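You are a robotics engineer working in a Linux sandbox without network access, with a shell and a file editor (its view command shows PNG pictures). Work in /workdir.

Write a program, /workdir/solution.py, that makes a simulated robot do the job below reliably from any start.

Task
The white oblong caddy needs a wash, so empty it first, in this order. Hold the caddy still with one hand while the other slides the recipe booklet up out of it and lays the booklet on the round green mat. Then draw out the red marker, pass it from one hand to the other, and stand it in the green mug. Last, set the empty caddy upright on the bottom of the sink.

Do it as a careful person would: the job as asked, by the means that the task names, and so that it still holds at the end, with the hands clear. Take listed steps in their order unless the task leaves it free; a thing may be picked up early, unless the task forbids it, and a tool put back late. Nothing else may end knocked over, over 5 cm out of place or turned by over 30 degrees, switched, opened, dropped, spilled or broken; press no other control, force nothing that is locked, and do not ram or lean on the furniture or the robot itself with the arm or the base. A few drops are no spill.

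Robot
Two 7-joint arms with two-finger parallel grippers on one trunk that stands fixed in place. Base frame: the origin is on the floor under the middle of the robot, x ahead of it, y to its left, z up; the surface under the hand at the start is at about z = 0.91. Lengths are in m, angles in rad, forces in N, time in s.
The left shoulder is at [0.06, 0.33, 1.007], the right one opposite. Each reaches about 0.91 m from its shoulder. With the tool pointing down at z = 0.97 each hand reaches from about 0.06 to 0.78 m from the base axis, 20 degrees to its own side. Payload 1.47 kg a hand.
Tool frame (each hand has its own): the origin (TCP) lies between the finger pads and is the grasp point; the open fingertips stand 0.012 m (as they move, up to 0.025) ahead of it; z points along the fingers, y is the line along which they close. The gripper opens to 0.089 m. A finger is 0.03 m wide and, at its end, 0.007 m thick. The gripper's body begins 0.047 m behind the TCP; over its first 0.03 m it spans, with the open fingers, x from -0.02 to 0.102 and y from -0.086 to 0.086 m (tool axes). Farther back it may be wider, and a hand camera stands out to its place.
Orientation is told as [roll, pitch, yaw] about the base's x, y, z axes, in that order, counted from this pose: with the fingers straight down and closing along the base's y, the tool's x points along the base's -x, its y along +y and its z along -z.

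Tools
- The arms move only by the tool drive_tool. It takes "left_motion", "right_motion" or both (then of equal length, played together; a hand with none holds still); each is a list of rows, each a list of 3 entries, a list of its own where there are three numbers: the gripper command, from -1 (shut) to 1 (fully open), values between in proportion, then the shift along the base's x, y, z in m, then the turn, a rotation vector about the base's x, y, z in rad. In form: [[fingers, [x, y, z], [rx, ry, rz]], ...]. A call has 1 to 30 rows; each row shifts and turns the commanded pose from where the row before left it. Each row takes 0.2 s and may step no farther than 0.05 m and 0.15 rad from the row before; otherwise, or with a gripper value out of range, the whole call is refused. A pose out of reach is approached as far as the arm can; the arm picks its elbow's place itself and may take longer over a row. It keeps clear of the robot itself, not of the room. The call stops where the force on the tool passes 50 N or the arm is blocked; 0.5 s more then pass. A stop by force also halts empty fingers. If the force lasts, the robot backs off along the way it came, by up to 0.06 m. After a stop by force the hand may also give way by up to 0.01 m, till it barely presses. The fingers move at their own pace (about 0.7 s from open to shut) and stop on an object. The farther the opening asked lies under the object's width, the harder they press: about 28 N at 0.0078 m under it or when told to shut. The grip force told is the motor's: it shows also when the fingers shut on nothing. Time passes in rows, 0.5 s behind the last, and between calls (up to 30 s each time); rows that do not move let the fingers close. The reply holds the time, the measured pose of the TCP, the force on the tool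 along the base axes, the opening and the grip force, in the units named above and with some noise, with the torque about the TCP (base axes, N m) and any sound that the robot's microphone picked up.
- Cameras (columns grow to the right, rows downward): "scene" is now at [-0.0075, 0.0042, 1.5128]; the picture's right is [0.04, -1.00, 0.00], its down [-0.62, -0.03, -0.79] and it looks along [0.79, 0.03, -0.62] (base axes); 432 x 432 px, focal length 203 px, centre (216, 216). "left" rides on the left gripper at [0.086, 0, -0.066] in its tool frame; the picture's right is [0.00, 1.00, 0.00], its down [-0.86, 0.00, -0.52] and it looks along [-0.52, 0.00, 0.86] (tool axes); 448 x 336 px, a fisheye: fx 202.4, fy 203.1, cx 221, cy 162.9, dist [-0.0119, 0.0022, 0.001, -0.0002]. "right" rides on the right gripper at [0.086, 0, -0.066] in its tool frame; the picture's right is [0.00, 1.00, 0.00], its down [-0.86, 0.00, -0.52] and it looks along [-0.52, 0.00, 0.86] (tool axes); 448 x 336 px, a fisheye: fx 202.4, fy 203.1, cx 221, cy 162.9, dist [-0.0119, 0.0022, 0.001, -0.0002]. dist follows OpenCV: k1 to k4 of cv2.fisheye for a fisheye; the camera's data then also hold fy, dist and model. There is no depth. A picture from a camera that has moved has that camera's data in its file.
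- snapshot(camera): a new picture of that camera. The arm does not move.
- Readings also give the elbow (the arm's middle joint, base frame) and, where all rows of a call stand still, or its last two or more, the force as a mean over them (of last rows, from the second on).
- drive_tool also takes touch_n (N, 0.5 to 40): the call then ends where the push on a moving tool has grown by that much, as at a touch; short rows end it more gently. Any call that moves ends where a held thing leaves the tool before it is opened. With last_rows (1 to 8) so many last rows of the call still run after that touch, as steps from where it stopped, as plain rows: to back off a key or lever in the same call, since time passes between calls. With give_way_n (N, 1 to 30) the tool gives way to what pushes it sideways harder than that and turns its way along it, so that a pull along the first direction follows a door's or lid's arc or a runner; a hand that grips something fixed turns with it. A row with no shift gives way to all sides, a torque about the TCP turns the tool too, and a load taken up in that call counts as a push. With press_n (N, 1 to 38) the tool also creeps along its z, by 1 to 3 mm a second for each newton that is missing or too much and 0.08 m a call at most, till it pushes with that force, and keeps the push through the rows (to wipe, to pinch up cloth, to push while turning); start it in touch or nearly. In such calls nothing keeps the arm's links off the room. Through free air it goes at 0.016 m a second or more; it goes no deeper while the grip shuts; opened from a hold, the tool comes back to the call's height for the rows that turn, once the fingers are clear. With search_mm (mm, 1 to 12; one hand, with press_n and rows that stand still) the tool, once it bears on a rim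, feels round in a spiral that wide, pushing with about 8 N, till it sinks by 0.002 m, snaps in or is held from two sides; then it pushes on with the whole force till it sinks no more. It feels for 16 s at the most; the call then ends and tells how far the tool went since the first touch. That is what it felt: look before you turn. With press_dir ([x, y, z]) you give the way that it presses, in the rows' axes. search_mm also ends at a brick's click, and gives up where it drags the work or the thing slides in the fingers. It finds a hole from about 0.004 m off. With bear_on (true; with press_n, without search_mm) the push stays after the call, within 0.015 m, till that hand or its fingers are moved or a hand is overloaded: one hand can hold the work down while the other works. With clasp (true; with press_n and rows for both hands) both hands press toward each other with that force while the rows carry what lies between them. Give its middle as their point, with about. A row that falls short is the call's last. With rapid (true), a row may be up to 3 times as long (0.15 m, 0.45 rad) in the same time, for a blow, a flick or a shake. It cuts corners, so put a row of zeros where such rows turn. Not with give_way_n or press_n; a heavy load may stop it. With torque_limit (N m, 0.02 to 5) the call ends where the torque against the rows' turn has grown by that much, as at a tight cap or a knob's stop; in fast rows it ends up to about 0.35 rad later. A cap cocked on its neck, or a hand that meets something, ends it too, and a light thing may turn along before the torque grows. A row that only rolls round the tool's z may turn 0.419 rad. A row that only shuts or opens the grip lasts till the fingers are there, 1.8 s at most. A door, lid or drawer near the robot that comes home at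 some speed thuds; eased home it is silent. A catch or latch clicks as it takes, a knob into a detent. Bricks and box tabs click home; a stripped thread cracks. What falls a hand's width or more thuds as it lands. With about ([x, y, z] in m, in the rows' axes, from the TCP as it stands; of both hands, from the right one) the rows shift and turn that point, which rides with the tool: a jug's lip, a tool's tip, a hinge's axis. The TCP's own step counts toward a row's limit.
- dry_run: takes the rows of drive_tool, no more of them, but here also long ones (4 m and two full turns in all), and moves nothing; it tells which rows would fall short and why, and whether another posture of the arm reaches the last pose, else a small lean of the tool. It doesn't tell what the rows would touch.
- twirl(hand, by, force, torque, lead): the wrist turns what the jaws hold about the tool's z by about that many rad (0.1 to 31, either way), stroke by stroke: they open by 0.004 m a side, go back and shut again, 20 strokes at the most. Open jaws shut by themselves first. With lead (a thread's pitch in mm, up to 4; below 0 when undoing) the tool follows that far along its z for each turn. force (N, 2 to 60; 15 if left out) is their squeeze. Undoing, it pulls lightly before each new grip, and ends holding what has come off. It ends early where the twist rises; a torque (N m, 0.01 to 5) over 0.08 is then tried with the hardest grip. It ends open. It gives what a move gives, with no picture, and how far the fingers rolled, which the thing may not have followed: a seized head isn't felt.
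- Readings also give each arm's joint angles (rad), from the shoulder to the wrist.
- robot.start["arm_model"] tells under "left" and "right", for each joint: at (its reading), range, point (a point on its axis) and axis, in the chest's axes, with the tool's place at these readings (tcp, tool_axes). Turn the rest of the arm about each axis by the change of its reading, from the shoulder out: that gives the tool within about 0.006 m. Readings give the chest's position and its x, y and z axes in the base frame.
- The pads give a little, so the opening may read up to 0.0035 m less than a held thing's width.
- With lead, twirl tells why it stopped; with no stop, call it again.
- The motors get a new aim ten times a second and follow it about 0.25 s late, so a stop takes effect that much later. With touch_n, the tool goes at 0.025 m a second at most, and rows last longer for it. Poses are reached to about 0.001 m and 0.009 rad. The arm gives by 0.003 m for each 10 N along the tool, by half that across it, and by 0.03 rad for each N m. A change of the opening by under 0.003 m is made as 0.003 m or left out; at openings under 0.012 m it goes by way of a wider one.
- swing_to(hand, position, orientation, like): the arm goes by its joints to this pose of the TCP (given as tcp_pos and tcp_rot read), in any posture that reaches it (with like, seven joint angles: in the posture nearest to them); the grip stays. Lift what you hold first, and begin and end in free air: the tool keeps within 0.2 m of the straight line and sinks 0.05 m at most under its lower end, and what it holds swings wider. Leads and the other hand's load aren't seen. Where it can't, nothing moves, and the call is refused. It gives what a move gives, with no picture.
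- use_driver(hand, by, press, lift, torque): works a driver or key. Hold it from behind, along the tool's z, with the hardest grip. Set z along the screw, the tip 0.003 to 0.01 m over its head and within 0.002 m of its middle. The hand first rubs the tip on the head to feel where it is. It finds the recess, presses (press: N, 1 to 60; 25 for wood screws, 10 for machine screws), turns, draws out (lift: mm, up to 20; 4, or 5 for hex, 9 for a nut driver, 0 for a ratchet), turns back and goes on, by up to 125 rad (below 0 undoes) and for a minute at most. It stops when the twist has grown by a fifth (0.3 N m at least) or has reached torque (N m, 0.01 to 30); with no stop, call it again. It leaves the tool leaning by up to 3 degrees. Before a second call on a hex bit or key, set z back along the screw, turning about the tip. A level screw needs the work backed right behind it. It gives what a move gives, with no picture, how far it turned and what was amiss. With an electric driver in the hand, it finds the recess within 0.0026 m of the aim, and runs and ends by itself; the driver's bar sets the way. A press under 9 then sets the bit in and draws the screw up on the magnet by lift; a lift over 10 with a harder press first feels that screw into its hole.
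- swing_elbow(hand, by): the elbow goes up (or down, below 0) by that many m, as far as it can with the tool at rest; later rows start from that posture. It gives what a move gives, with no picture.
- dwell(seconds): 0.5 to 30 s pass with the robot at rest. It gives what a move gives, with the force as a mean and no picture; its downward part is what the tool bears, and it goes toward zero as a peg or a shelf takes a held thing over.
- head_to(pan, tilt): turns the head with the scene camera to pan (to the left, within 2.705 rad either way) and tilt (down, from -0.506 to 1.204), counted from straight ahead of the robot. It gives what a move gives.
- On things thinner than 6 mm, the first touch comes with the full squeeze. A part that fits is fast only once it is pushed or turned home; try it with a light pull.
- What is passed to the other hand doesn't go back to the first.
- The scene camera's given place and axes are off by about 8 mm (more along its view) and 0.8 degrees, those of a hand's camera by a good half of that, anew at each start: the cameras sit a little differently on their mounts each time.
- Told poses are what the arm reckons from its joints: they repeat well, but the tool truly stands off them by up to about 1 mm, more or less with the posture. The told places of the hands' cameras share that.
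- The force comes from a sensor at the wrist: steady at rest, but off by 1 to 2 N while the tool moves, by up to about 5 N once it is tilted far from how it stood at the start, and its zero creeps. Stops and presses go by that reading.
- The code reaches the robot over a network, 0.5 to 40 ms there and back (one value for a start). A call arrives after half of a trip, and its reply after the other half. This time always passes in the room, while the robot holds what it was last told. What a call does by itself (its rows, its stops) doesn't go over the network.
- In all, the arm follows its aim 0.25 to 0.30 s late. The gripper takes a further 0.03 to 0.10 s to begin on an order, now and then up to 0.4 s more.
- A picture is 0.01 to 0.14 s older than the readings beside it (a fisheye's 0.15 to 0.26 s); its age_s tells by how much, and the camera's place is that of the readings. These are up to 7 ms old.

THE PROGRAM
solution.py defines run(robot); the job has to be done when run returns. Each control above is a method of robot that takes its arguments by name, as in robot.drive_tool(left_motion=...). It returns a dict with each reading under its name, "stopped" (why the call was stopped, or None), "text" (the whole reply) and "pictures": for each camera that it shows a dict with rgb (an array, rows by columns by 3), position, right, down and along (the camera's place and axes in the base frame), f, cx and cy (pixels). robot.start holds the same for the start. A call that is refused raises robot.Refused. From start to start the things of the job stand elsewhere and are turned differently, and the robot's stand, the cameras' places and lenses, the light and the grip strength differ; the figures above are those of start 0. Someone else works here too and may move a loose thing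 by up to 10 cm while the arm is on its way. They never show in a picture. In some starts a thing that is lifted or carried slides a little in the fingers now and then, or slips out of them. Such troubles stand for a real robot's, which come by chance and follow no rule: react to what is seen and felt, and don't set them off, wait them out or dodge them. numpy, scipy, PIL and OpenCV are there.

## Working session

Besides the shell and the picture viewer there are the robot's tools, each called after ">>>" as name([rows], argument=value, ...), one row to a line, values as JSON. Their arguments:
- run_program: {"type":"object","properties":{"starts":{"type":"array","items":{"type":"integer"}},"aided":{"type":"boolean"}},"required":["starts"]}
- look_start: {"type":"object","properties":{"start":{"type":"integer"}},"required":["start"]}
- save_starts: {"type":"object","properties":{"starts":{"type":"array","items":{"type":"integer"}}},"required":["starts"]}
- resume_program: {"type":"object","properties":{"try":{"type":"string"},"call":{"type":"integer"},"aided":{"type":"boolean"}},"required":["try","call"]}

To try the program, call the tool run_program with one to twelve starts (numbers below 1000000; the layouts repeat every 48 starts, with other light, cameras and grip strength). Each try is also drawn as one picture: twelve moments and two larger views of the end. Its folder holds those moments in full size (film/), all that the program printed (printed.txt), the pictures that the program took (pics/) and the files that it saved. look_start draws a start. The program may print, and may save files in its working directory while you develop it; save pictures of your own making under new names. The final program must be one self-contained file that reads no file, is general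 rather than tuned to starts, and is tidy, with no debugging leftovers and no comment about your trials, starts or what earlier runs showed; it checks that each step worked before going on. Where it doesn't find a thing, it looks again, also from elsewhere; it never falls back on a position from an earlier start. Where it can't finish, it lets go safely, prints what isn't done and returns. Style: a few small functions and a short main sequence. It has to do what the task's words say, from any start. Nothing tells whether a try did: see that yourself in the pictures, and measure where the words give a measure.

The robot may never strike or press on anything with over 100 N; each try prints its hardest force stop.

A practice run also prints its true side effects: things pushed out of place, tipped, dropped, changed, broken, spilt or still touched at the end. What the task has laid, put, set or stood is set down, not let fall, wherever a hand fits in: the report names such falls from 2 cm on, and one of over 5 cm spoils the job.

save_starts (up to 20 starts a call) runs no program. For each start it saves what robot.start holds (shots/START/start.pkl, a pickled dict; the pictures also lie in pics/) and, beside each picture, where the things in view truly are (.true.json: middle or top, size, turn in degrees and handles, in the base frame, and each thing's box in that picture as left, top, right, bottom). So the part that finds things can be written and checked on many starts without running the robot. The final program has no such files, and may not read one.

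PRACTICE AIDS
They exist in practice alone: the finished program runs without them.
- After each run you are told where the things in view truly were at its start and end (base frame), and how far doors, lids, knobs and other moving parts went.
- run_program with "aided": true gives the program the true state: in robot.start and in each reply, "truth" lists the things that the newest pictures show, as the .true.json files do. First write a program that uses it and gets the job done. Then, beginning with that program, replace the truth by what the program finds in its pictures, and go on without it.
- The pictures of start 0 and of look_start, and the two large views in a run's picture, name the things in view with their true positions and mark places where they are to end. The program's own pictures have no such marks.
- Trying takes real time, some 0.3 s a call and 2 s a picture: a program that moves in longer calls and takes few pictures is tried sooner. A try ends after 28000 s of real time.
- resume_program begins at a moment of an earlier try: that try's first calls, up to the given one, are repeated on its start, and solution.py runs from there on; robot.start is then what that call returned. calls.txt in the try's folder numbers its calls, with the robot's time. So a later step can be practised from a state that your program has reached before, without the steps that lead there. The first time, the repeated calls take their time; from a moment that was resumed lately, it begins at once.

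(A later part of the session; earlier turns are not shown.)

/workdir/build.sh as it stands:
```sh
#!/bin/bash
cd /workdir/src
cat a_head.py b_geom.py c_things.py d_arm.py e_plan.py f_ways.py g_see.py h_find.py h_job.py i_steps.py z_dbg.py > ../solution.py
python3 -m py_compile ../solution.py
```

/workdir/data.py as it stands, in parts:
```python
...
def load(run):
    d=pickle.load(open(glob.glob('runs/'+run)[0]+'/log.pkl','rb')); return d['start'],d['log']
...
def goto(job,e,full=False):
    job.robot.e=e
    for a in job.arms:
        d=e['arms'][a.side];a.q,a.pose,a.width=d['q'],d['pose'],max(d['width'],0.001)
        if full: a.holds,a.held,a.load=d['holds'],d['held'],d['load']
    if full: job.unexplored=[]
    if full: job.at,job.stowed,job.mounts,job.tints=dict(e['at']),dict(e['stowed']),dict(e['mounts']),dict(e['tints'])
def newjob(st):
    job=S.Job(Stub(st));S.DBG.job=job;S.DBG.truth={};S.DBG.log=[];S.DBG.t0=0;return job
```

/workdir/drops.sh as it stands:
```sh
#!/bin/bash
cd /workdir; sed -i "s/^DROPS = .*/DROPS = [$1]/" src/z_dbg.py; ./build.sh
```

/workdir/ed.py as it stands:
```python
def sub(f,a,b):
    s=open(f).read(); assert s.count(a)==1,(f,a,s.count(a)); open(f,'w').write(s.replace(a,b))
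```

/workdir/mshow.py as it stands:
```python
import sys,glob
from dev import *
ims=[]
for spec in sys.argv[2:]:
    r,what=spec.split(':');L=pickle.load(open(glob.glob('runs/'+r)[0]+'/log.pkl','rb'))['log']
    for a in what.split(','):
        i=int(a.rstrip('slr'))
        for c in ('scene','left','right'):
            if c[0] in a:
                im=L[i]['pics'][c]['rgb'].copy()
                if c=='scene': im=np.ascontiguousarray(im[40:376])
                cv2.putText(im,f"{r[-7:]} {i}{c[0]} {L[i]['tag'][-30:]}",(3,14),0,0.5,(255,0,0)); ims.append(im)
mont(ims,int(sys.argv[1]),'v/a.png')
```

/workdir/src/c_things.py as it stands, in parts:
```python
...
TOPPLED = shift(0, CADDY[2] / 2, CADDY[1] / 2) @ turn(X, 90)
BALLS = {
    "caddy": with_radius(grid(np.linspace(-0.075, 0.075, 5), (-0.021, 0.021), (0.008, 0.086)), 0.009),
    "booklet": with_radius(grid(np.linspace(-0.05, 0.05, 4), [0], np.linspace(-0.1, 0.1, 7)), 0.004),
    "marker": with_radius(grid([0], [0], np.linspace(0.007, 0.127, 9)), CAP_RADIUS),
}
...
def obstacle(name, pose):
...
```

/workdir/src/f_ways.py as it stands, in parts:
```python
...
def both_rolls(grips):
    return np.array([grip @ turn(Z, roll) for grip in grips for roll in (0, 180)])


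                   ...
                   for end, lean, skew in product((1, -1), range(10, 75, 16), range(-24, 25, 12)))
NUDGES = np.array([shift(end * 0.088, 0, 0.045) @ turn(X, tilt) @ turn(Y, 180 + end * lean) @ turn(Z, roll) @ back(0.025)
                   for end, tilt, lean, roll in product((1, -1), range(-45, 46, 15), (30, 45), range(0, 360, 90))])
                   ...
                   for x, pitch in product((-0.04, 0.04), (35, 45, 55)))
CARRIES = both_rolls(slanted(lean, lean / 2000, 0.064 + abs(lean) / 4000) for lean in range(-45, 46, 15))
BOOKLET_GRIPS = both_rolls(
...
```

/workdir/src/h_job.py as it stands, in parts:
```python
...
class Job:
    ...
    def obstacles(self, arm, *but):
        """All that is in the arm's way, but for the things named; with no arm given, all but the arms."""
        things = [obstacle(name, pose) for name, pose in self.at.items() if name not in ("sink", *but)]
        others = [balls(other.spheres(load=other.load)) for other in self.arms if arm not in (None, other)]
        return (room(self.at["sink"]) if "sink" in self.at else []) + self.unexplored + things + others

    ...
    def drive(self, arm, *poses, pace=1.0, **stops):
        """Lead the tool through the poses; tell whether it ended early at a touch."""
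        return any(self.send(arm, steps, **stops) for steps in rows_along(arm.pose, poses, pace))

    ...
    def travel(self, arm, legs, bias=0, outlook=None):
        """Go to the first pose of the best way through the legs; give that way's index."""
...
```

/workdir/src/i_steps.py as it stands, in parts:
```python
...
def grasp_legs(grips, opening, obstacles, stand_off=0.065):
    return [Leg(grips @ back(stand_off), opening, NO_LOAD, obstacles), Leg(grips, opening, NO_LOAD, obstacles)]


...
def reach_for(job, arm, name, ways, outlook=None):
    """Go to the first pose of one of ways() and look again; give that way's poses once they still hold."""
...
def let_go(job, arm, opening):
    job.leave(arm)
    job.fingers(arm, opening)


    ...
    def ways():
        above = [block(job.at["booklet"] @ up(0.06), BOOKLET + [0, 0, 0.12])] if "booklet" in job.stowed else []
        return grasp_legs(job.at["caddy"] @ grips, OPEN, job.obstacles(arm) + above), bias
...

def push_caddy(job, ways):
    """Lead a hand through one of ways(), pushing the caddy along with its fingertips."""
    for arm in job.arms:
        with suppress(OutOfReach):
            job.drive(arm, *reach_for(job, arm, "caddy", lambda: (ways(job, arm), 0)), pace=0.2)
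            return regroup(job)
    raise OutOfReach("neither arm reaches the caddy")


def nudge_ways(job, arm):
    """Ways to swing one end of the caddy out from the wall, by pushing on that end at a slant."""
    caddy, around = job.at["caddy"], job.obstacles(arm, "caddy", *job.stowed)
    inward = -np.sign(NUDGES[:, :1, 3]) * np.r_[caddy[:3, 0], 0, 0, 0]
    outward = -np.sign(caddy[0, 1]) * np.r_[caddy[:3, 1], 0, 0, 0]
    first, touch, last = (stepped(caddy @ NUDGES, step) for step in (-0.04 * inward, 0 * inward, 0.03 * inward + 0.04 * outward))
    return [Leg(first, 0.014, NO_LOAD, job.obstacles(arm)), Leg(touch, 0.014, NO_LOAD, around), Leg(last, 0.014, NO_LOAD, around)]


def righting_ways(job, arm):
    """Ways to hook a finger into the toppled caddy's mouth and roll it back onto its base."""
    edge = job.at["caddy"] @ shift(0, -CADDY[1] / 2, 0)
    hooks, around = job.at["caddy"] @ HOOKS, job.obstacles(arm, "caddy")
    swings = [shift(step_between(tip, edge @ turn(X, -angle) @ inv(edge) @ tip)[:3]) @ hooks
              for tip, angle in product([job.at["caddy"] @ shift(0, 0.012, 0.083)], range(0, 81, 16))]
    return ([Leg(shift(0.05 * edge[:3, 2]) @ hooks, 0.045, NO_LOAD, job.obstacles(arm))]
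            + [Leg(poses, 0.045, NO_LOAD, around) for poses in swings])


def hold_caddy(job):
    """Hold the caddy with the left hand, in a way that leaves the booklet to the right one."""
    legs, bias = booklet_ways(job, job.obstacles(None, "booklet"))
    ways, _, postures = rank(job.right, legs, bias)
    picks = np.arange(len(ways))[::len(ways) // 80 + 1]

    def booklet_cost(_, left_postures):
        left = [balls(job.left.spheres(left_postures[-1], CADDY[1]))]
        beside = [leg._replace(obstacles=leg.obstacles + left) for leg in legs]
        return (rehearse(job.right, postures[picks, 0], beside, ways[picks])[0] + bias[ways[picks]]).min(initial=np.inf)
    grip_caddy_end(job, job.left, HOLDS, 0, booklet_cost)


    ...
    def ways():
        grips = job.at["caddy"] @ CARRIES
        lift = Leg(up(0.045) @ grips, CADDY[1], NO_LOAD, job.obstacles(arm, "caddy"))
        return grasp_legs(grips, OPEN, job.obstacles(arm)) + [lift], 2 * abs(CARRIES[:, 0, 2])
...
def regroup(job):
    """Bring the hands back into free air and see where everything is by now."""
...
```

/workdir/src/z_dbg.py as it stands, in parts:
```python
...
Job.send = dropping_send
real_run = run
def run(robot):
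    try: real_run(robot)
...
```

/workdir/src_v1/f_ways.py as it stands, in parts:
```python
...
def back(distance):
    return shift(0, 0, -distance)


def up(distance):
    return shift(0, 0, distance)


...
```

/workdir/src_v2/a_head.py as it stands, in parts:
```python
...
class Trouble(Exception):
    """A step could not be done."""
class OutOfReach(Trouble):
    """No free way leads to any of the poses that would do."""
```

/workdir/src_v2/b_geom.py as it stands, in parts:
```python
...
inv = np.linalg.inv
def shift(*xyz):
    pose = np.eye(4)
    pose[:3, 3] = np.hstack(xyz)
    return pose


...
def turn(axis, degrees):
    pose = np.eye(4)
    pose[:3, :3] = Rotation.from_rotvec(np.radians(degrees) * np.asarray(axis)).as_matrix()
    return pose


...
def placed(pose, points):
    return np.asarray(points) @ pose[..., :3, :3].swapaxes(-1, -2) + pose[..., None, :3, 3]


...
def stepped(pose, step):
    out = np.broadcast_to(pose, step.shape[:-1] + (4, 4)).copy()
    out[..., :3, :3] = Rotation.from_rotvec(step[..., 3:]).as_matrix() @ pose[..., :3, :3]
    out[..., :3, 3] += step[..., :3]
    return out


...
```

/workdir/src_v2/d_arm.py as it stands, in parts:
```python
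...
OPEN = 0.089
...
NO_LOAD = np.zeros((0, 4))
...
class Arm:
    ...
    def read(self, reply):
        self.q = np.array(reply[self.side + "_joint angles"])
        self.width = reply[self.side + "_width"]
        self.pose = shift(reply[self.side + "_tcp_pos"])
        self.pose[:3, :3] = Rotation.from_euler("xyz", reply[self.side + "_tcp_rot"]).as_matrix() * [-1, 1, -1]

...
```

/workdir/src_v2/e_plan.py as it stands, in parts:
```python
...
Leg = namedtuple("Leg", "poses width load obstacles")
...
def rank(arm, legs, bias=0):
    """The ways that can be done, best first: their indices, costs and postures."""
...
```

View /workdir/v/a.png

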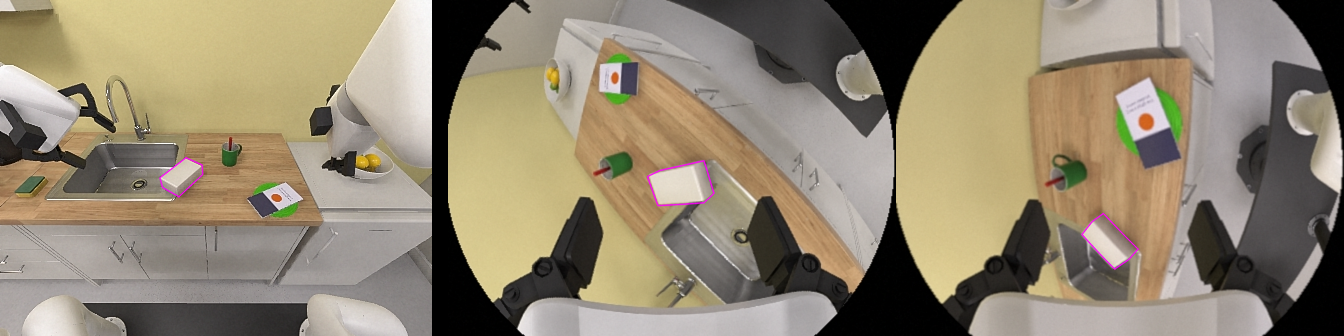

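```bash
cd /workdir && python3 - <<'E'
from ed import sub
f='src/f_ways.py'
s=open(f).read()
a=s.index('NUDGES =');b=s.index('CARRIES =')
s=s[:a]+'''NUDGES = both_rolls(shift(end * 0.102, 0, 0.045) @ turn(X, tilt) @ turn(Y, 180 + end * lean) @ turn(Z, roll) @ back(0.025)
                    for end, tilt, lean, roll in product((1, -1), range(-60, 61, 15), (15, 30, 45), (-30, 0, 30)))
HOOKS = both_rolls(shift(x, 0.012, 0.09 - 0.014 / np.tan(np.radians(pitch))) @ turn(X, 180 - pitch) @ turn(Y, lean)
                   @ shift(0, -0.0225, -0.023 - abs(lean) / 5000)
                   for x, pitch, lean in product((-0.04, 0.04), (45, 55, 65), (-25, 0, 25)))
'''+s[b:]
open(f,'w').write(s)
f='src/i_steps.py'
s=open(f).read()
a=s.index('def push_caddy');b=s.index('def hold_caddy')
s=s[:a]+'''def push_caddy(job, ways):
    """Lead a hand through one of the ways, pushing the caddy along with its fingertips."""
    for arm in job.arms:
        with suppress(OutOfReach):
            job.drive(arm, *reach_for(job, arm, "caddy", lambda: ways(job, arm)), pace=0.2)
            return regroup(job)
    raise OutOfReach("neither arm reaches the caddy")


def nudge_ways(job, arm):
    """Ways to swing one end of the caddy out from the wall, by pushing on that end at a slant."""
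    caddy, around = job.at["caddy"], job.obstacles(arm, "caddy", *job.stowed)
    inward = -np.sign(NUDGES[:, :1, 3]) * np.r_[caddy[:3, 0], 0, 0, 0]
    outward = -np.sign(caddy[0, 1]) * np.r_[caddy[:3, 1], 0, 0, 0]
    pushes = [Leg(stepped(caddy @ NUDGES, step), 0.014, NO_LOAD, around) for step in (0.014 * inward, 0.044 * inward + 0.04 * outward)]
    return grasp_legs(caddy @ NUDGES, 0.014, job.obstacles(arm)) + pushes, 0


def righting_ways(job, arm):
    """Ways to hook a finger into the toppled caddy's mouth and roll it back onto its base."""
    caddy, around = job.at["caddy"], job.obstacles(arm, "caddy")
    rim = np.array([(caddy @ turn(X, -angle) @ shift(0, 0.041, 0.081))[:3, 3] for angle in range(0, 81, 16)])
    swing = [Leg(shift(point - rim[0]) @ caddy @ HOOKS, 0.045, NO_LOAD, around) for point in rim]
    return [Leg(caddy @ up(0.05) @ HOOKS, 0.045, NO_LOAD, job.obstacles(arm)), *swing], 8 * abs(HOOKS[:, 0, 2]) + 5 * abs(HOOKS[:, 1, 2])


'''+s[b:]
open(f,'w').write(s)
E
./build.sh; cat > r16.py <<'E'
from data import *
st,L=load('016_start64');job=newjob(st);goto(job,L[2],True)
for arm in job.arms:
    w,c,q=S.rank(arm,*S.nudge_ways(job,arm));print(arm.side,len(w),w[:10],c.round(1)[:10])
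rng=np.random.default_rng(0)
for run,i in (('016_start145',13),('016_start147',-1),('016_start166',-1)):
    st,L=load(run);job=newjob(st);goto(job,L[13 if run[-3:]=='145' else 1],True);job.stowed={}
    job.at={k:v for k,v in job.at.items() if k in('sink','mat','mug')}
    for place,z in (((0.5,0.0),0.91),((0.58,0.08),0.91),(job.at['sink'][:2,3]+[-0.02,-0.08],0.74)):
        out=''
        for yaw in range(0,360,20):
            job.at['caddy']=S.shift(place,z)@S.turn(S.Z,yaw+90)@S.TOPPLED
            r=[len(S.rank(arm,*S.righting_ways(job,arm))[0])>0 for arm in job.arms]
            out+='L' if r[0] else 'R' if r[1] else '.'
        print(run,np.round(place,2),z,out)
E
OMP_NUM_THREADS=1 python3 r16.py
```

```text
left 28 [20 20 20  2 26  3  3  3  2  3] [5.3 5.4 5.4 5.6 6.2 6.2 6.2 6.2 6.3 6.3]
right 5 [ 3 20 21 20 20] [ 7.3 10.2 13.  13.8 15. ]
016_start145 [0.5 0. ] 0.91 LLLLLLLLLLLLLLLLRR
016_start145 [0.58 0.08] 0.91 .LLLLLLLLLLLLLLL..
016_start145 [0.68 0.34] 0.74 ..LLLLLLL.........Traceback (most recent call last):
  File "/workdir/r16.py", line 9, in <module>
    for place,z in (((0.5,0.0),0.91),((0.58,0.08),0.91),(job.at['sink'][:2,3]+[-0.02,-0.08],0.74)):
                                                         ~~~~~~^^^^^^^^
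KeyError: 'sink'
```

```bash
cd /workdir && python3 - <<'E'
from ed import sub
sub('src/z_dbg.py','''real_run = run
''','''TOPPLE = True
plain_lift = lift_caddy
def lift_caddy(job):
    plain_lift(job)
    if TOPPLE and not hasattr(job, "toppled") and job.at["sink"][0, 3] > 0.55:
        job.toppled = True; arm = job.left
        rng = np.random.default_rng(int(job.robot.start["pictures"]["scene"]["rgb"].sum()))
        spots = np.array([job.at["sink"] @ shift(rng.uniform(-0.2, -0.05), rng.uniform(-0.4, -0.28), 0.003) @ turn(Z, rng.uniform(0, 360)) for _ in range(200)])
        tilt = shift(0, -0.029, 0) @ turn(X, 48) @ shift(0, 0.029, 0)
        around = job.obstacles(arm); things = [obstacle(n, job.at[n]) for n in ("mug", "mat", "booklet")]
        spots = np.array([s for s in spots if min(o(placed(s @ shift(0, -0.075, 0) @ TOPPLED, BALLS["caddy"][:, :3])).min() for o in things) > 0.03])
        legs = [Leg(up(0.05) @ spots @ inv(arm.held), 0.058, arm.load, around), Leg(spots @ inv(arm.held), 0.058, NO_LOAD, around), Leg(spots @ tilt @ inv(arm.held), OPEN, NO_LOAD, around), Leg(spots @ tilt @ inv(arm.held) @ back(0.07), OPEN, NO_LOAD, around)]
        way = job.travel(arm, legs, rng.uniform(0, 30, len(spots)))
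        job.drive(arm, legs[1].poses[way], *[spots[way] @ shift(0, -0.029, 0) @ turn(X, a) @ shift(0, 0.029, 0) @ inv(arm.held) for a in (16, 32, 48)], pace=0.6)
        let_go(job, arm, OPEN); job.at["caddy"] = spots[way] @ up(0.04); arm.engaged = True
        raise Trouble("TOPPLED on purpose")
real_run = run
''')
E
./build.sh
```

```text
(no output)
```

>>> run_program(starts=[64,112,147,149,157,162], aided=true)

```text
start 64: the program ran to its end; ended at 447 s after 174 calls; force stops 0; side effects: mug was pushed out of place; picture: runs/017_start64/film.png
truly, at the start (base frame, m): white recipe caddy middle [0.756, -0.047, 0.957], turned 87.0 degrees; recipe booklet middle [0.732, -0.058, 1.017], turned 87.0 degrees; green trivet top [0.518, -0.35, 0.916], turned 90.0 degrees; mug top [0.732, -0.228, 0.917], turned -134.0 degrees; sink bowl inside top [0.502, 0.325, 0.74], turned -90.0 degrees; tap spout middle [0.659, 0.325, 1.182], turned to 0.0 degrees (shut 0.0, open 60.0); silicone trivet middle [0.518, -0.35, 0.913], turned 90.0 degrees; tap lever middle [0.737, 0.265, 0.982], turned to -0.0 degrees (shut 0.0, open 40.0)
truly, at the end (base frame, m): white recipe caddy middle [0.489, 0.211, 0.787], turned 135.0 degrees; recipe booklet middle [0.522, -0.34, 0.919], turned -161.0 degrees; green trivet top [0.518, -0.35, 0.916], turned 90.0 degrees; red marker middle [0.747, -0.323, 0.966], turned 36.0 degrees; mug top [0.736, -0.329, 0.917], turned -174.0 degrees; sink bowl inside top [0.502, 0.325, 0.74], turned -90.0 degrees; tap spout middle [0.659, 0.325, 1.182], turned to 0.0 degrees (shut 0.0, open 60.0); silicone trivet middle [0.518, -0.35, 0.913], turned 90.0 degrees
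truly, parts that move: tap spout turns from 0 (shut) to 60 (open) degrees: 0 at the start, 0 to 0 on the way, 0 at the end; tap lever turns from 0 (shut) to 40 (open) degrees: -0 at the start, -0 to -0 on the way, -0 at the end
Trying again: the left arm finds no free way
Trying again: the left arm finds no free way
Trying again: the left arm finds no free way
Trying again: the left arm finds no free way

start 112: the program ran to its end; ended at 667 s after 247 calls; force stops 0; side effects: mug was pushed out of place; picture: runs/017_start112/film.png
truly, at the start (base frame, m): white recipe caddy middle [0.756, -0.047, 0.957], turned 87.0 degrees; recipe booklet middle [0.732, -0.058, 1.017], turned 87.0 degrees; green trivet top [0.518, -0.35, 0.916], turned 90.0 degrees; mug top [0.732, -0.228, 0.917], turned -133.0 degrees; sink bowl inside top [0.502, 0.325, 0.74], turned -90.0 degrees; tap spout middle [0.659, 0.325, 1.182], turned to 0.0 degrees (shut 0.0, open 60.0); silicone trivet middle [0.518, -0.35, 0.913], turned 90.0 degrees; marker cap middle [0.773, 0.01, 1.012], turned 87.0 degrees; tap lever middle [0.737, 0.266, 0.982], turned to -0.0 degrees (shut 0.0, open 40.0)
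truly, at the end (base frame, m): white recipe caddy middle [0.489, 0.44, 0.787], turned -135.0 degrees; recipe booklet middle [0.522, -0.34, 0.919], turned -129.0 degrees; green trivet top [0.518, -0.35, 0.916], turned 90.0 degrees; red marker middle [0.765, -0.305, 0.966], turned -5.0 degrees; mug top [0.753, -0.303, 0.917], turned -180.0 degrees; sink bowl inside top [0.502, 0.325, 0.74], turned -90.0 degrees; tap spout middle [0.659, 0.325, 1.182], turned to 0.0 degrees (shut 0.0, open 60.0); silicone trivet middle [0.518, -0.35, 0.913], turned 90.0 degrees
truly, parts that move: tap spout turns from 0 (shut) to 60 (open) degrees: 0 at the start, 0 to 0 on the way, 0 at the end; tap lever turns from 0 (shut) to 40 (open) degrees: -0 at the start, -0 to -0 on the way, -0 at the end
Trying again: the left arm finds no free way
Trying again: the left arm finds no free way
Trying again: the left arm finds no free way
Trying again: the left arm finds no free way
Trying again: the left hand missed the caddy
Trying again: the left hand missed the caddy
Trying again: the left hand missed the caddy
Trying again: the left hand missed the caddy
Trying again: the left hand missed the caddy

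start 147: the program ran to its end; ended at 416 s after 164 calls; force stops 0; side effects: none; picture: runs/017_start147/film.png
truly, at the start (base frame, m): white recipe caddy middle [0.351, 0.011, 0.957], turned 174.0 degrees; recipe booklet middle [0.361, -0.014, 1.017], turned 174.0 degrees; green trivet top [0.391, -0.3, 0.916], turned 90.0 degrees; mug top [0.532, -0.149, 0.917], turned 87.0 degrees; sink bowl inside top [0.602, 0.375, 0.74], turned -90.0 degrees; marker cap middle [0.295, 0.031, 1.012], turned 175.0 degrees; mug middle [0.533, -0.131, 0.957], turned 87.0 degrees; silicone trivet middle [0.391, -0.3, 0.913], turned 90.0 degrees
truly, at the end (base frame, m): white recipe caddy middle [0.559, 0.292, 0.787], turned 135.0 degrees; recipe booklet middle [0.388, -0.295, 0.919], turned 30.0 degrees; green trivet top [0.391, -0.3, 0.916], turned 90.0 degrees; sink bowl inside top [0.602, 0.375, 0.74], turned -90.0 degrees; marker cap middle [0.531, -0.149, 1.027], turned -82.0 degrees; silicone trivet middle [0.391, -0.3, 0.913], turned 90.0 degrees; mug middle [0.533, -0.131, 0.957], turned 87.0 degrees; tap spout middle [0.759, 0.375, 1.182], turned to 0.0 degrees (shut 0.0, open 60.0)
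truly, parts that move: tap spout turns from 0 (shut) to 60 (open) degrees: 0 at the start, 0 to 0 on the way, 0 at the end; tap lever turns from 0 (shut) to 40 (open) degrees: -0 at the start, -0 to -0 on the way, -0 at the end; right sink counter sink cupboard door turns from 0 (shut) to 94 (open) degrees: 0 at the start, 0 to 0 on the way, 0 at the end
Trying again: the right hand missed the booklet
Trying again: TOPPLED on purpose

start 149: the program ran to its end; ended at 748 s after 299 calls; force stops 0; side effects: booklet on the floor; booklet was dropped, not set down; recipe booklet was let fall 91 cm into its place; picture: runs/017_start149/film.png
truly, at the start (base frame, m): white recipe caddy middle [0.397, -0.026, 0.957], turned -58.0 degrees; recipe booklet middle [0.411, -0.003, 1.017], turned -58.0 degrees; green trivet top [0.402, -0.25, 0.916], turned 90.0 degrees; red marker middle [0.398, -0.056, 0.962], turned -58.0 degrees; sink bowl inside top [0.602, 0.425, 0.74], turned -90.0 degrees; marker cap middle [0.415, -0.083, 1.012], turned -58.0 degrees; silicone trivet middle [0.402, -0.25, 0.913], turned 90.0 degrees; mug middle [0.617, -0.021, 0.957], turned 113.0 degrees
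truly, at the end (base frame, m): white recipe caddy middle [0.397, -0.026, 0.957], turned -58.0 degrees; recipe booklet middle [0.007, -0.311, 0.003], turned -86.0 degrees; green trivet top [0.402, -0.25, 0.916], turned 90.0 degrees; mug top [0.624, -0.038, 0.917], turned 113.0 degrees; sink bowl inside top [0.602, 0.425, 0.74], turned -90.0 degrees; marker cap middle [0.413, -0.084, 1.011], turned -43.0 degrees; silicone trivet middle [0.402, -0.25, 0.913], turned 90.0 degrees
truly, parts that move: tap spout turns from 0 (shut) to 60 (open) degrees: 0 at the start, 0 to 0 on the way, 0 at the end; tap lever turns from 0 (shut) to 40 (open) degrees: -0 at the start, -0 to -0 on the way, -0 at the end
Trying again: the booklet is not to be seen
Trying again: the booklet is not to be seen
Trying again: the booklet is not to be seen
Trying again: the booklet is not to be seen
Trying again: the booklet is not to be seen
Not done, since the booklet is not to be seen: lay the booklet on the mat, stand the marker in the mug, set the caddy in the sink

start 157: the program ran to its end; ended at 477 s after 177 calls; force stops 0; side effects: none; picture: runs/017_start157/film.png
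truly, at the start (base frame, m): white recipe caddy middle [0.414, -0.04, 0.957], turned -164.0 degrees; recipe booklet middle [0.432, -0.059, 1.017], turned -164.0 degrees; green trivet top [0.534, -0.35, 0.916], turned 90.0 degrees; mug top [0.723, -0.013, 0.917], turned 87.0 degrees; sink bowl inside top [0.652, 0.325, 0.74], turned -90.0 degrees; marker cap middle [0.354, -0.042, 1.012], turned -164.0 degrees; silicone trivet middle [0.534, -0.35, 0.913], turned 90.0 degrees
truly, at the end (base frame, m): white recipe caddy middle [0.608, 0.436, 0.787], turned 90.0 degrees; recipe booklet middle [0.531, -0.34, 0.919], turned 165.0 degrees; green trivet top [0.534, -0.35, 0.916], turned 90.0 degrees; mug top [0.723, -0.013, 0.917], turned 87.0 degrees; sink bowl inside top [0.652, 0.325, 0.74], turned -90.0 degrees; silicone trivet middle [0.534, -0.35, 0.913], turned 90.0 degrees
truly, parts that move: tap spout turns from 0 (shut) to 60 (open) degrees: 0 at the start, 0 to 0 on the way, 0 at the end; tap lever turns from 0 (shut) to 40 (open) degrees: -0 at the start, -0 to -0 on the way, -0 at the end; left sink counter sink cupboard door turns from 0 (shut) to 94 (open) degrees: 0 at the start, 0 to 0 on the way, 0 at the end
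Trying again: TOPPLED on purpose
Trying again: the left arm finds no free way

start 162: the program ran to its end; ended at 351 s after 134 calls; force stops 0; side effects: none; picture: runs/017_start162/film.png
truly, at the start (base frame, m): white recipe caddy middle [0.447, -0.059, 0.957], turned 122.0 degrees; recipe booklet middle [0.433, -0.081, 1.017], turned 122.0 degrees; green trivet top [0.606, -0.35, 0.916], turned 90.0 degrees; mug top [0.692, -0.14, 0.917], turned -136.0 degrees; sink bowl inside top [0.652, 0.325, 0.74], turned -90.0 degrees; marker cap middle [0.429, -0.002, 1.012], turned 122.0 degrees; silicone trivet middle [0.606, -0.35, 0.913], turned 90.0 degrees; mug middle [0.679, -0.152, 0.957], turned -136.0 degrees
truly, at the end (base frame, m): white recipe caddy middle [0.609, 0.241, 0.787], turned -180.0 degrees; recipe booklet middle [0.612, -0.355, 0.919], turned 64.0 degrees; green trivet top [0.606, -0.35, 0.916], turned 90.0 degrees; red marker middle [0.702, -0.131, 0.966], turned -136.0 degrees; sink bowl inside top [0.652, 0.325, 0.74], turned -90.0 degrees
truly, parts that move: tap spout turns from 0 (shut) to 60 (open) degrees: 0 at the start, 0 to 0 on the way, 0 at the end; tap lever turns from 0 (shut) to 40 (open) degrees: -0 at the start, -0 to -0 on the way, -0 at the end; right sink counter sink cupboard door turns from 0 (shut) to 94 (open) degrees: 0 at the start, 0 to 0 on the way, 0 at the end
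Trying again: TOPPLED on purpose
```

```bash
cd /workdir && cl(){ sed 's/q=\[[^]]*\]//' | grep -v "# check\|# ways" | cut -c1-170; }; echo 149; sed -n '/look 2 /,/look 7 /p' runs/017_start149/dbg.txt | cl; echo 147; sed -n '/look 2 /,/look 5 /p' runs/017_start147/dbg.txt | cl
```

```text
149
   look 2 booklet_to_mat/hold_caddy/grip_caddy_end
   found mug 0.14 66:0.22 66:0.22 66:0.22 [ 0.624 -0.037  0.91 ] err [-0.  1.]
   found caddy 0.14 1010:0.48 1007:0.47 827:0.41 [ 0.398 -0.027  0.91 ] err [ 1. -1.  0.  0.]
   # reach caddy 0.0025 [2.37233724]
  32.1 l n=2  p=[0.3381, 0.0682, 1.0325] w=0.0888 F=[0.0, -0.3, -0.1]   
  35.3 l n=4 {'touch_n': 6} p=[0.3647, 0.0252, 0.9901] w=0.0888 F=[-0.2, -0.2, 0.1]   
  37.0 l n=1  p=[0.3651, 0.0257, 0.99] w=0.0581 F=[0.1, 0.0, -0.3]   
   # plan right 28 2.1
  44.4 r n=17  p=[0.4607, -0.0468, 1.1556] w=0.0799 F=[0.0, -0.4, 0.0]   
   look 3 booklet_to_mat/pick
   found mug 0.14 49:0.20 49:0.20 42:0.18 [ 0.624 -0.035  0.91 ] err [-0.  3.]
   found booklet 0.14 269:0.72 266:0.71 268:0.71 [ 0.41  -0.003  1.016] err [-1.  0. -1.  1.]
   # reach booklet 0.0011 [1.11086655]
  47.8 r n=2  p=[0.4614, -0.0475, 1.1551] w=0.0799 F=[-0.2, 0.0, -0.1]   
  51.0 r n=4 {'touch_n': 6} p=[0.435, -0.0236, 1.0989] w=0.0799 F=[0.1, -0.2, -0.1]   
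  52.3 r n=1  p=[0.4349, -0.0236, 1.0989] w=0.0059 F=[-0.4, -0.1, 0.4]   
  55.7 r n=14  p=[0.4339, -0.0253, 1.2432] w=0.0059 F=[0.0, -0.4, -0.7]   
   # plan right 35 18.9
  66.5 r n=23  p=[0.4267, -0.2665, 1.1222] w=0.0059 F=[0.1, -0.2, -0.6]   
   look 4 booklet_to_mat/lay_booklet
   found mat 0.14 469:0.68 469:0.68 407:0.59 [ 0.404 -0.252  0.91 ] err [ 2. -2.]
   # reach mat 0.0041 [6.15062777]
  68.9 r n=2  p=[0.4299, -0.2665, 1.1212] w=0.0059 F=[0.0, -0.1, -0.8]   
  71.1 r n=4 {'touch_n': 5} p=[0.4305, -0.2649, 1.0812] w=0.0059 F=[0.0, -0.2, -0.5]   
  73.3 r n=16 {'touch_n': 3} p=[0.4302, -0.2648, 1.0661] w=0.0059 F=[0.5, -0.8, 0.8]  STOP stopped in row 8 (right hand): the force on the tool changed by as much as was 
   # short of floor 0.0047
   look 5 booklet_to_mat/lay_booklet/set_down
  74.7 r n=1  p=[0.4311, -0.2652, 1.0658] w=0.0422 F=[0.2, -0.3, 0.2]   
  78.2 r n=15  p=[0.4558, -0.3088, 0.957] w=0.0422 F=[0.1, 0.0, 0.2]   thud
  81.0 r n=11  p=[0.4771, -0.3454, 0.9567] w=0.0422 F=[0.1, 0.0, 0.1]   
  82.3 r n=4  p=[0.477, -0.3455, 1.0165] w=0.0422 F=[0.1, -0.1, 0.1]   
   # plan right 28 0.9
  88.7 r n=22  p=[0.3407, -0.3148, 1.2696] w=0.0888 F=[0.1, -0.1, 0.1]   
  89.7 l n=1  p=[0.365, 0.0257, 0.99] w=0.0825 F=[-0.1, -0.4, -0.1]   
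  91.6 l n=7  p=[0.3368, 0.0712, 1.0347] w=0.0829 F=[0.1, -0.4, -0.1]   
   # plan left 16 1.1
  96.2 l n=13  p=[0.3403, 0.2478, 1.2694] w=0.0888 F=[0.1, -0.5, 0.0]   
   look 6 booklet_to_mat
   found booklet 0.14 55:0.27 -20:0.09 -24:0.08 [ 0.494 -0.129  0.917] err [487. 182. 914.  -2.]
   # plan left 72 -14.4
 104.6 l n=18  p=[0.4317, -0.1937, 1.1371] w=0.0884 F=[0.2, -0.4, 0.1]   
   # plan right 45 -7.3
 109.0 r n=12  p=[0.2298, -0.5056, 1.1367] w=0.0888 F=[0.2, -0.3, 0.7]   
   look 7 booklet_to_mat/locate
147
   look 2 booklet_to_mat/hold_caddy/grip_caddy_end
   found caddy 0.14 552:0.39 551:0.39 427:0.32 [0.349 0.013 0.91 ] err [-2.  2.  0.  0.]
   # reach caddy 0.0035 [2.97666914]
  32.2 l n=2  p=[0.447, 0.0032, 1.0443] w=0.0888 F=[0.1, 0.1, 0.3]   
  35.4 l n=4 {'touch_n': 6} p=[0.4097, 0.007, 0.9903] w=0.0888 F=[0.0, 0.5, 0.3]   
  37.5 l n=1  p=[0.4101, 0.0069, 0.9904] w=0.058 F=[0.1, -2.0, 2.7]   
   # plan right 23 2.0
  41.7 r n=10  p=[0.3099, -0.0257, 1.1578] w=0.0799 F=[1.0, -0.2, 0.6]   
   look 3 booklet_to_mat/pick
   found booklet 0.14 109:0.52 97:0.49 43:0.30 [ 0.295 -0.007  1.017] err [-66.   5.  -0.  -2.]
   # reach booklet 0.0619 [1.15836378]
   # plan right 23 1.7
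  46.9 r n=4  p=[0.249, -0.0197, 1.158] w=0.0799 F=[1.2, 0.0, 0.4]   
   look 4 booklet_to_mat/pick
   found booklet 0.14 105:0.50 96:0.36 90:0.35 [ 0.296 -0.007  1.019] err [-65.   5.   2.  -2.]
   # reach booklet 0.0008 [1.26495172]
  49.3 r n=2  p=[0.2482, -0.0198, 1.1579] w=0.0799 F=[1.0, -0.1, 0.3]   
  52.5 r n=4 {'touch_n': 6} p=[0.2659, -0.0119, 1.0958] w=0.0799 F=[0.9, 0.0, 0.2]   
  53.9 r n=1  p=[0.2656, -0.0117, 1.096] w=0.0 F=[0.8, 0.0, 0.5]   
   # TROUBLE the right hand missed the booklet
  55.9 l n=1  p=[0.4101, 0.0075, 0.9904] w=0.0827 F=[0.0, 0.4, 0.3]   
  57.8 l n=7  p=[0.45, 0.0031, 1.0485] w=0.0827 F=[0.2, 0.2, 0.1]   
   # plan left 28 1.3
  65.0 l n=26  p=[0.3219, 0.2324, 1.2953] w=0.0888 F=[0.1, -0.7, -0.5]   
  65.9 r n=1  p=[0.2659, -0.0118, 1.0959] w=0.0248 F=[0.8, 0.1, 0.5]   
  67.9 r n=7  p=[0.247, -0.0202, 1.1635] w=0.0248 F=[1.0, 0.1, 0.3]   
   # plan right 3 0.7
  71.9 r n=11  p=[0.3078, -0.2485, 1.2949] w=0.0888 F=[1.6, -0.8, 1.0]   
   look 5 regroup
```

```bash
cd /workdir && cl(){ sed 's/q=\[[^]]*\]//' | grep -v "# check\|# ways" | cut -c1-150; }; grep -E "TROUBLE|MOVED|slide|plan.*|touch" runs/017_start64/dbg.txt | grep -v "# plan .* [01]\.[0-9]$" | cl | head -40;  echo; grep -B4 "missed the caddy" runs/017_start112/dbg.txt | cl | head -24; python3 mshow.py 3 017_start149:4sr,5sr,6s 017_start147:3r
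```

```text
   # TROUBLE the left arm finds no free way
   # plan left 20 5.8
   MOVED white recipe caddy [0.756, -0.047, 0.957] 87.0 -> [0.742, -0.084, 0.957] 97.0
   # TROUBLE the left arm finds no free way
   # plan left 26 4.1
   MOVED white recipe caddy [0.742, -0.084, 0.957] 97.0 -> [0.733, -0.122, 0.957] 107.0
   MOVED mug_goal [0.732, -0.228, 0.917] -134.0 -> [0.738, -0.247, 0.917] -143.0
   # TROUBLE the left arm finds no free way
   # plan left 68 3.0
   MOVED white recipe caddy [0.733, -0.122, 0.957] 107.0 -> [0.731, -0.157, 0.957] 120.0
   MOVED mug_goal [0.738, -0.247, 0.917] -143.0 -> [0.747, -0.281, 0.917] -157.0
   # TROUBLE the left arm finds no free way
   # plan left 86 2.8
   MOVED white recipe caddy [0.731, -0.157, 0.957] 120.0 -> [0.733, -0.197, 0.957] 132.0
   MOVED mug_goal [0.747, -0.281, 0.917] -157.0 -> [0.75, -0.311, 0.917] 178.0
   # plan left 32 5.7
 228.2 l n=4 {'touch_n': 6} p=[0.6925, -0.1519, 0.9697] w=0.0887 F=[0.3, 0.3, -0.1]   
   # plan right 30 3.7
 248.1 r n=4 {'touch_n': 6} p=[0.6975, -0.2051, 1.0877] w=0.08 F=[0.1, 0.0, 0.1]   
   # plan right 19 11.0
 264.8 r n=4 {'touch_n': 5} p=[0.5338, -0.3778, 1.0666] w=0.0061 F=[0.3, 0.1, -0.9]   
 267.5 r n=16 {'touch_n': 3} p=[0.5335, -0.3785, 1.0409] w=0.0061 F=[0.5, -0.5, 0.3]  STOP stopped in row 11 (right hand): the force on the tool chang
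   # plan left 38 8.1
 309.0 l n=3 {'touch_n': 6} p=[0.6919, -0.1264, 1.029] w=0.0445 F=[0.7, 0.0, 0.1]   
   # plan left 51 17.7
   # plan right 5 17.0
 344.8 r n=4 {'touch_n': 6} p=[0.4799, -0.0583, 1.0672] w=0.0401 F=[0.4, -0.1, 0.4]   
   # plan right 3 13.3
 368.4 r n=9 {'touch_n': 5} p=[0.7452, -0.3153, 1.0298] w=0.0148 F=[0.2, -0.1, 0.3]   
 370.9 r n=16 {'touch_n': 3} p=[0.7461, -0.3151, 1.0114] w=0.0148 F=[0.2, 0.0, 1.3]  STOP stopped in row 10 (right hand): the force on the tool change
   # plan left 12 8.3
 400.2 l n=4 {'touch_n': 6} p=[0.719, -0.1797, 0.9855] w=0.0887 F=[0.0, -0.1, 0.1]   
   # plan left 140 27.8
   MOVED mug_goal [0.75, -0.313, 0.917] 177.0 -> [0.736, -0.329, 0.917] -174.0
 431.2 l n=15 {'touch_n': 5} p=[0.4728, 0.227, 0.838] w=0.058 F=[0.3, 0.0, -3.9]   
 433.7 l n=17 {'touch_n': 3} p=[0.4725, 0.2275, 0.8179] w=0.058 F=[0.7, 0.3, -3.7]  STOP stopped in row 10 (left hand): the force on the tool changed 

   # reach caddy 0.0012 [4.81383503]
 403.5 l n=2  p=[0.6843, -0.136, 1.0311] w=0.0887 F=[-0.7, 0.3, 0.0]   
 406.7 l n=4 {'touch_n': 6} p=[0.717, -0.1694, 0.9853] w=0.0887 F=[-0.5, -0.2, -0.3]   
 408.3 l n=1  p=[0.7164, -0.1693, 0.9863] w=0.0621 F=[-0.4, 0.0, 2.4]   
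   # TROUBLE the left hand missed the caddy
--
   # reach caddy 0.0025 [4.78553242]
 444.3 l n=2  p=[0.6846, -0.1372, 1.0307] w=0.0867 F=[-0.7, 0.0, -0.2]   
 447.5 l n=4 {'touch_n': 6} p=[0.7162, -0.1691, 0.9859] w=0.0867 F=[-0.7, 0.4, -0.5]   
 449.1 l n=1  p=[0.7162, -0.1694, 0.9864] w=0.0621 F=[-0.5, -0.4, 1.8]   
   # TROUBLE the left hand missed the caddy
--
   # reach caddy 0.0031 [4.77101331]
 491.8 l n=2  p=[0.6838, -0.1378, 1.0315] w=0.0876 F=[-1.1, -0.2, -0.1]   
 495.0 l n=4 {'touch_n': 6} p=[0.7165, -0.169, 0.9852] w=0.0876 F=[-0.8, -0.2, 0.3]   
 496.6 l n=1  p=[0.7161, -0.1699, 0.986] w=0.0623 F=[-0.6, -0.7, 2.4]   
   # TROUBLE the left hand missed the caddy
--
   # reach caddy 0.0034 [4.7671291]
 533.5 l n=2  p=[0.6834, -0.138, 1.0312] w=0.0867 F=[-1.2, -0.3, -0.2]   
 536.6 l n=4 {'touch_n': 6} p=[0.7161, -0.169, 0.9855] w=0.0867 F=[-0.8, 0.1, -0.3]   
 538.3 l n=1  p=[0.7157, -0.1689, 0.986] w=0.0623 F=[-0.9, 0.1, 2.4]   
   # TROUBLE the left hand missed the caddy
--
```

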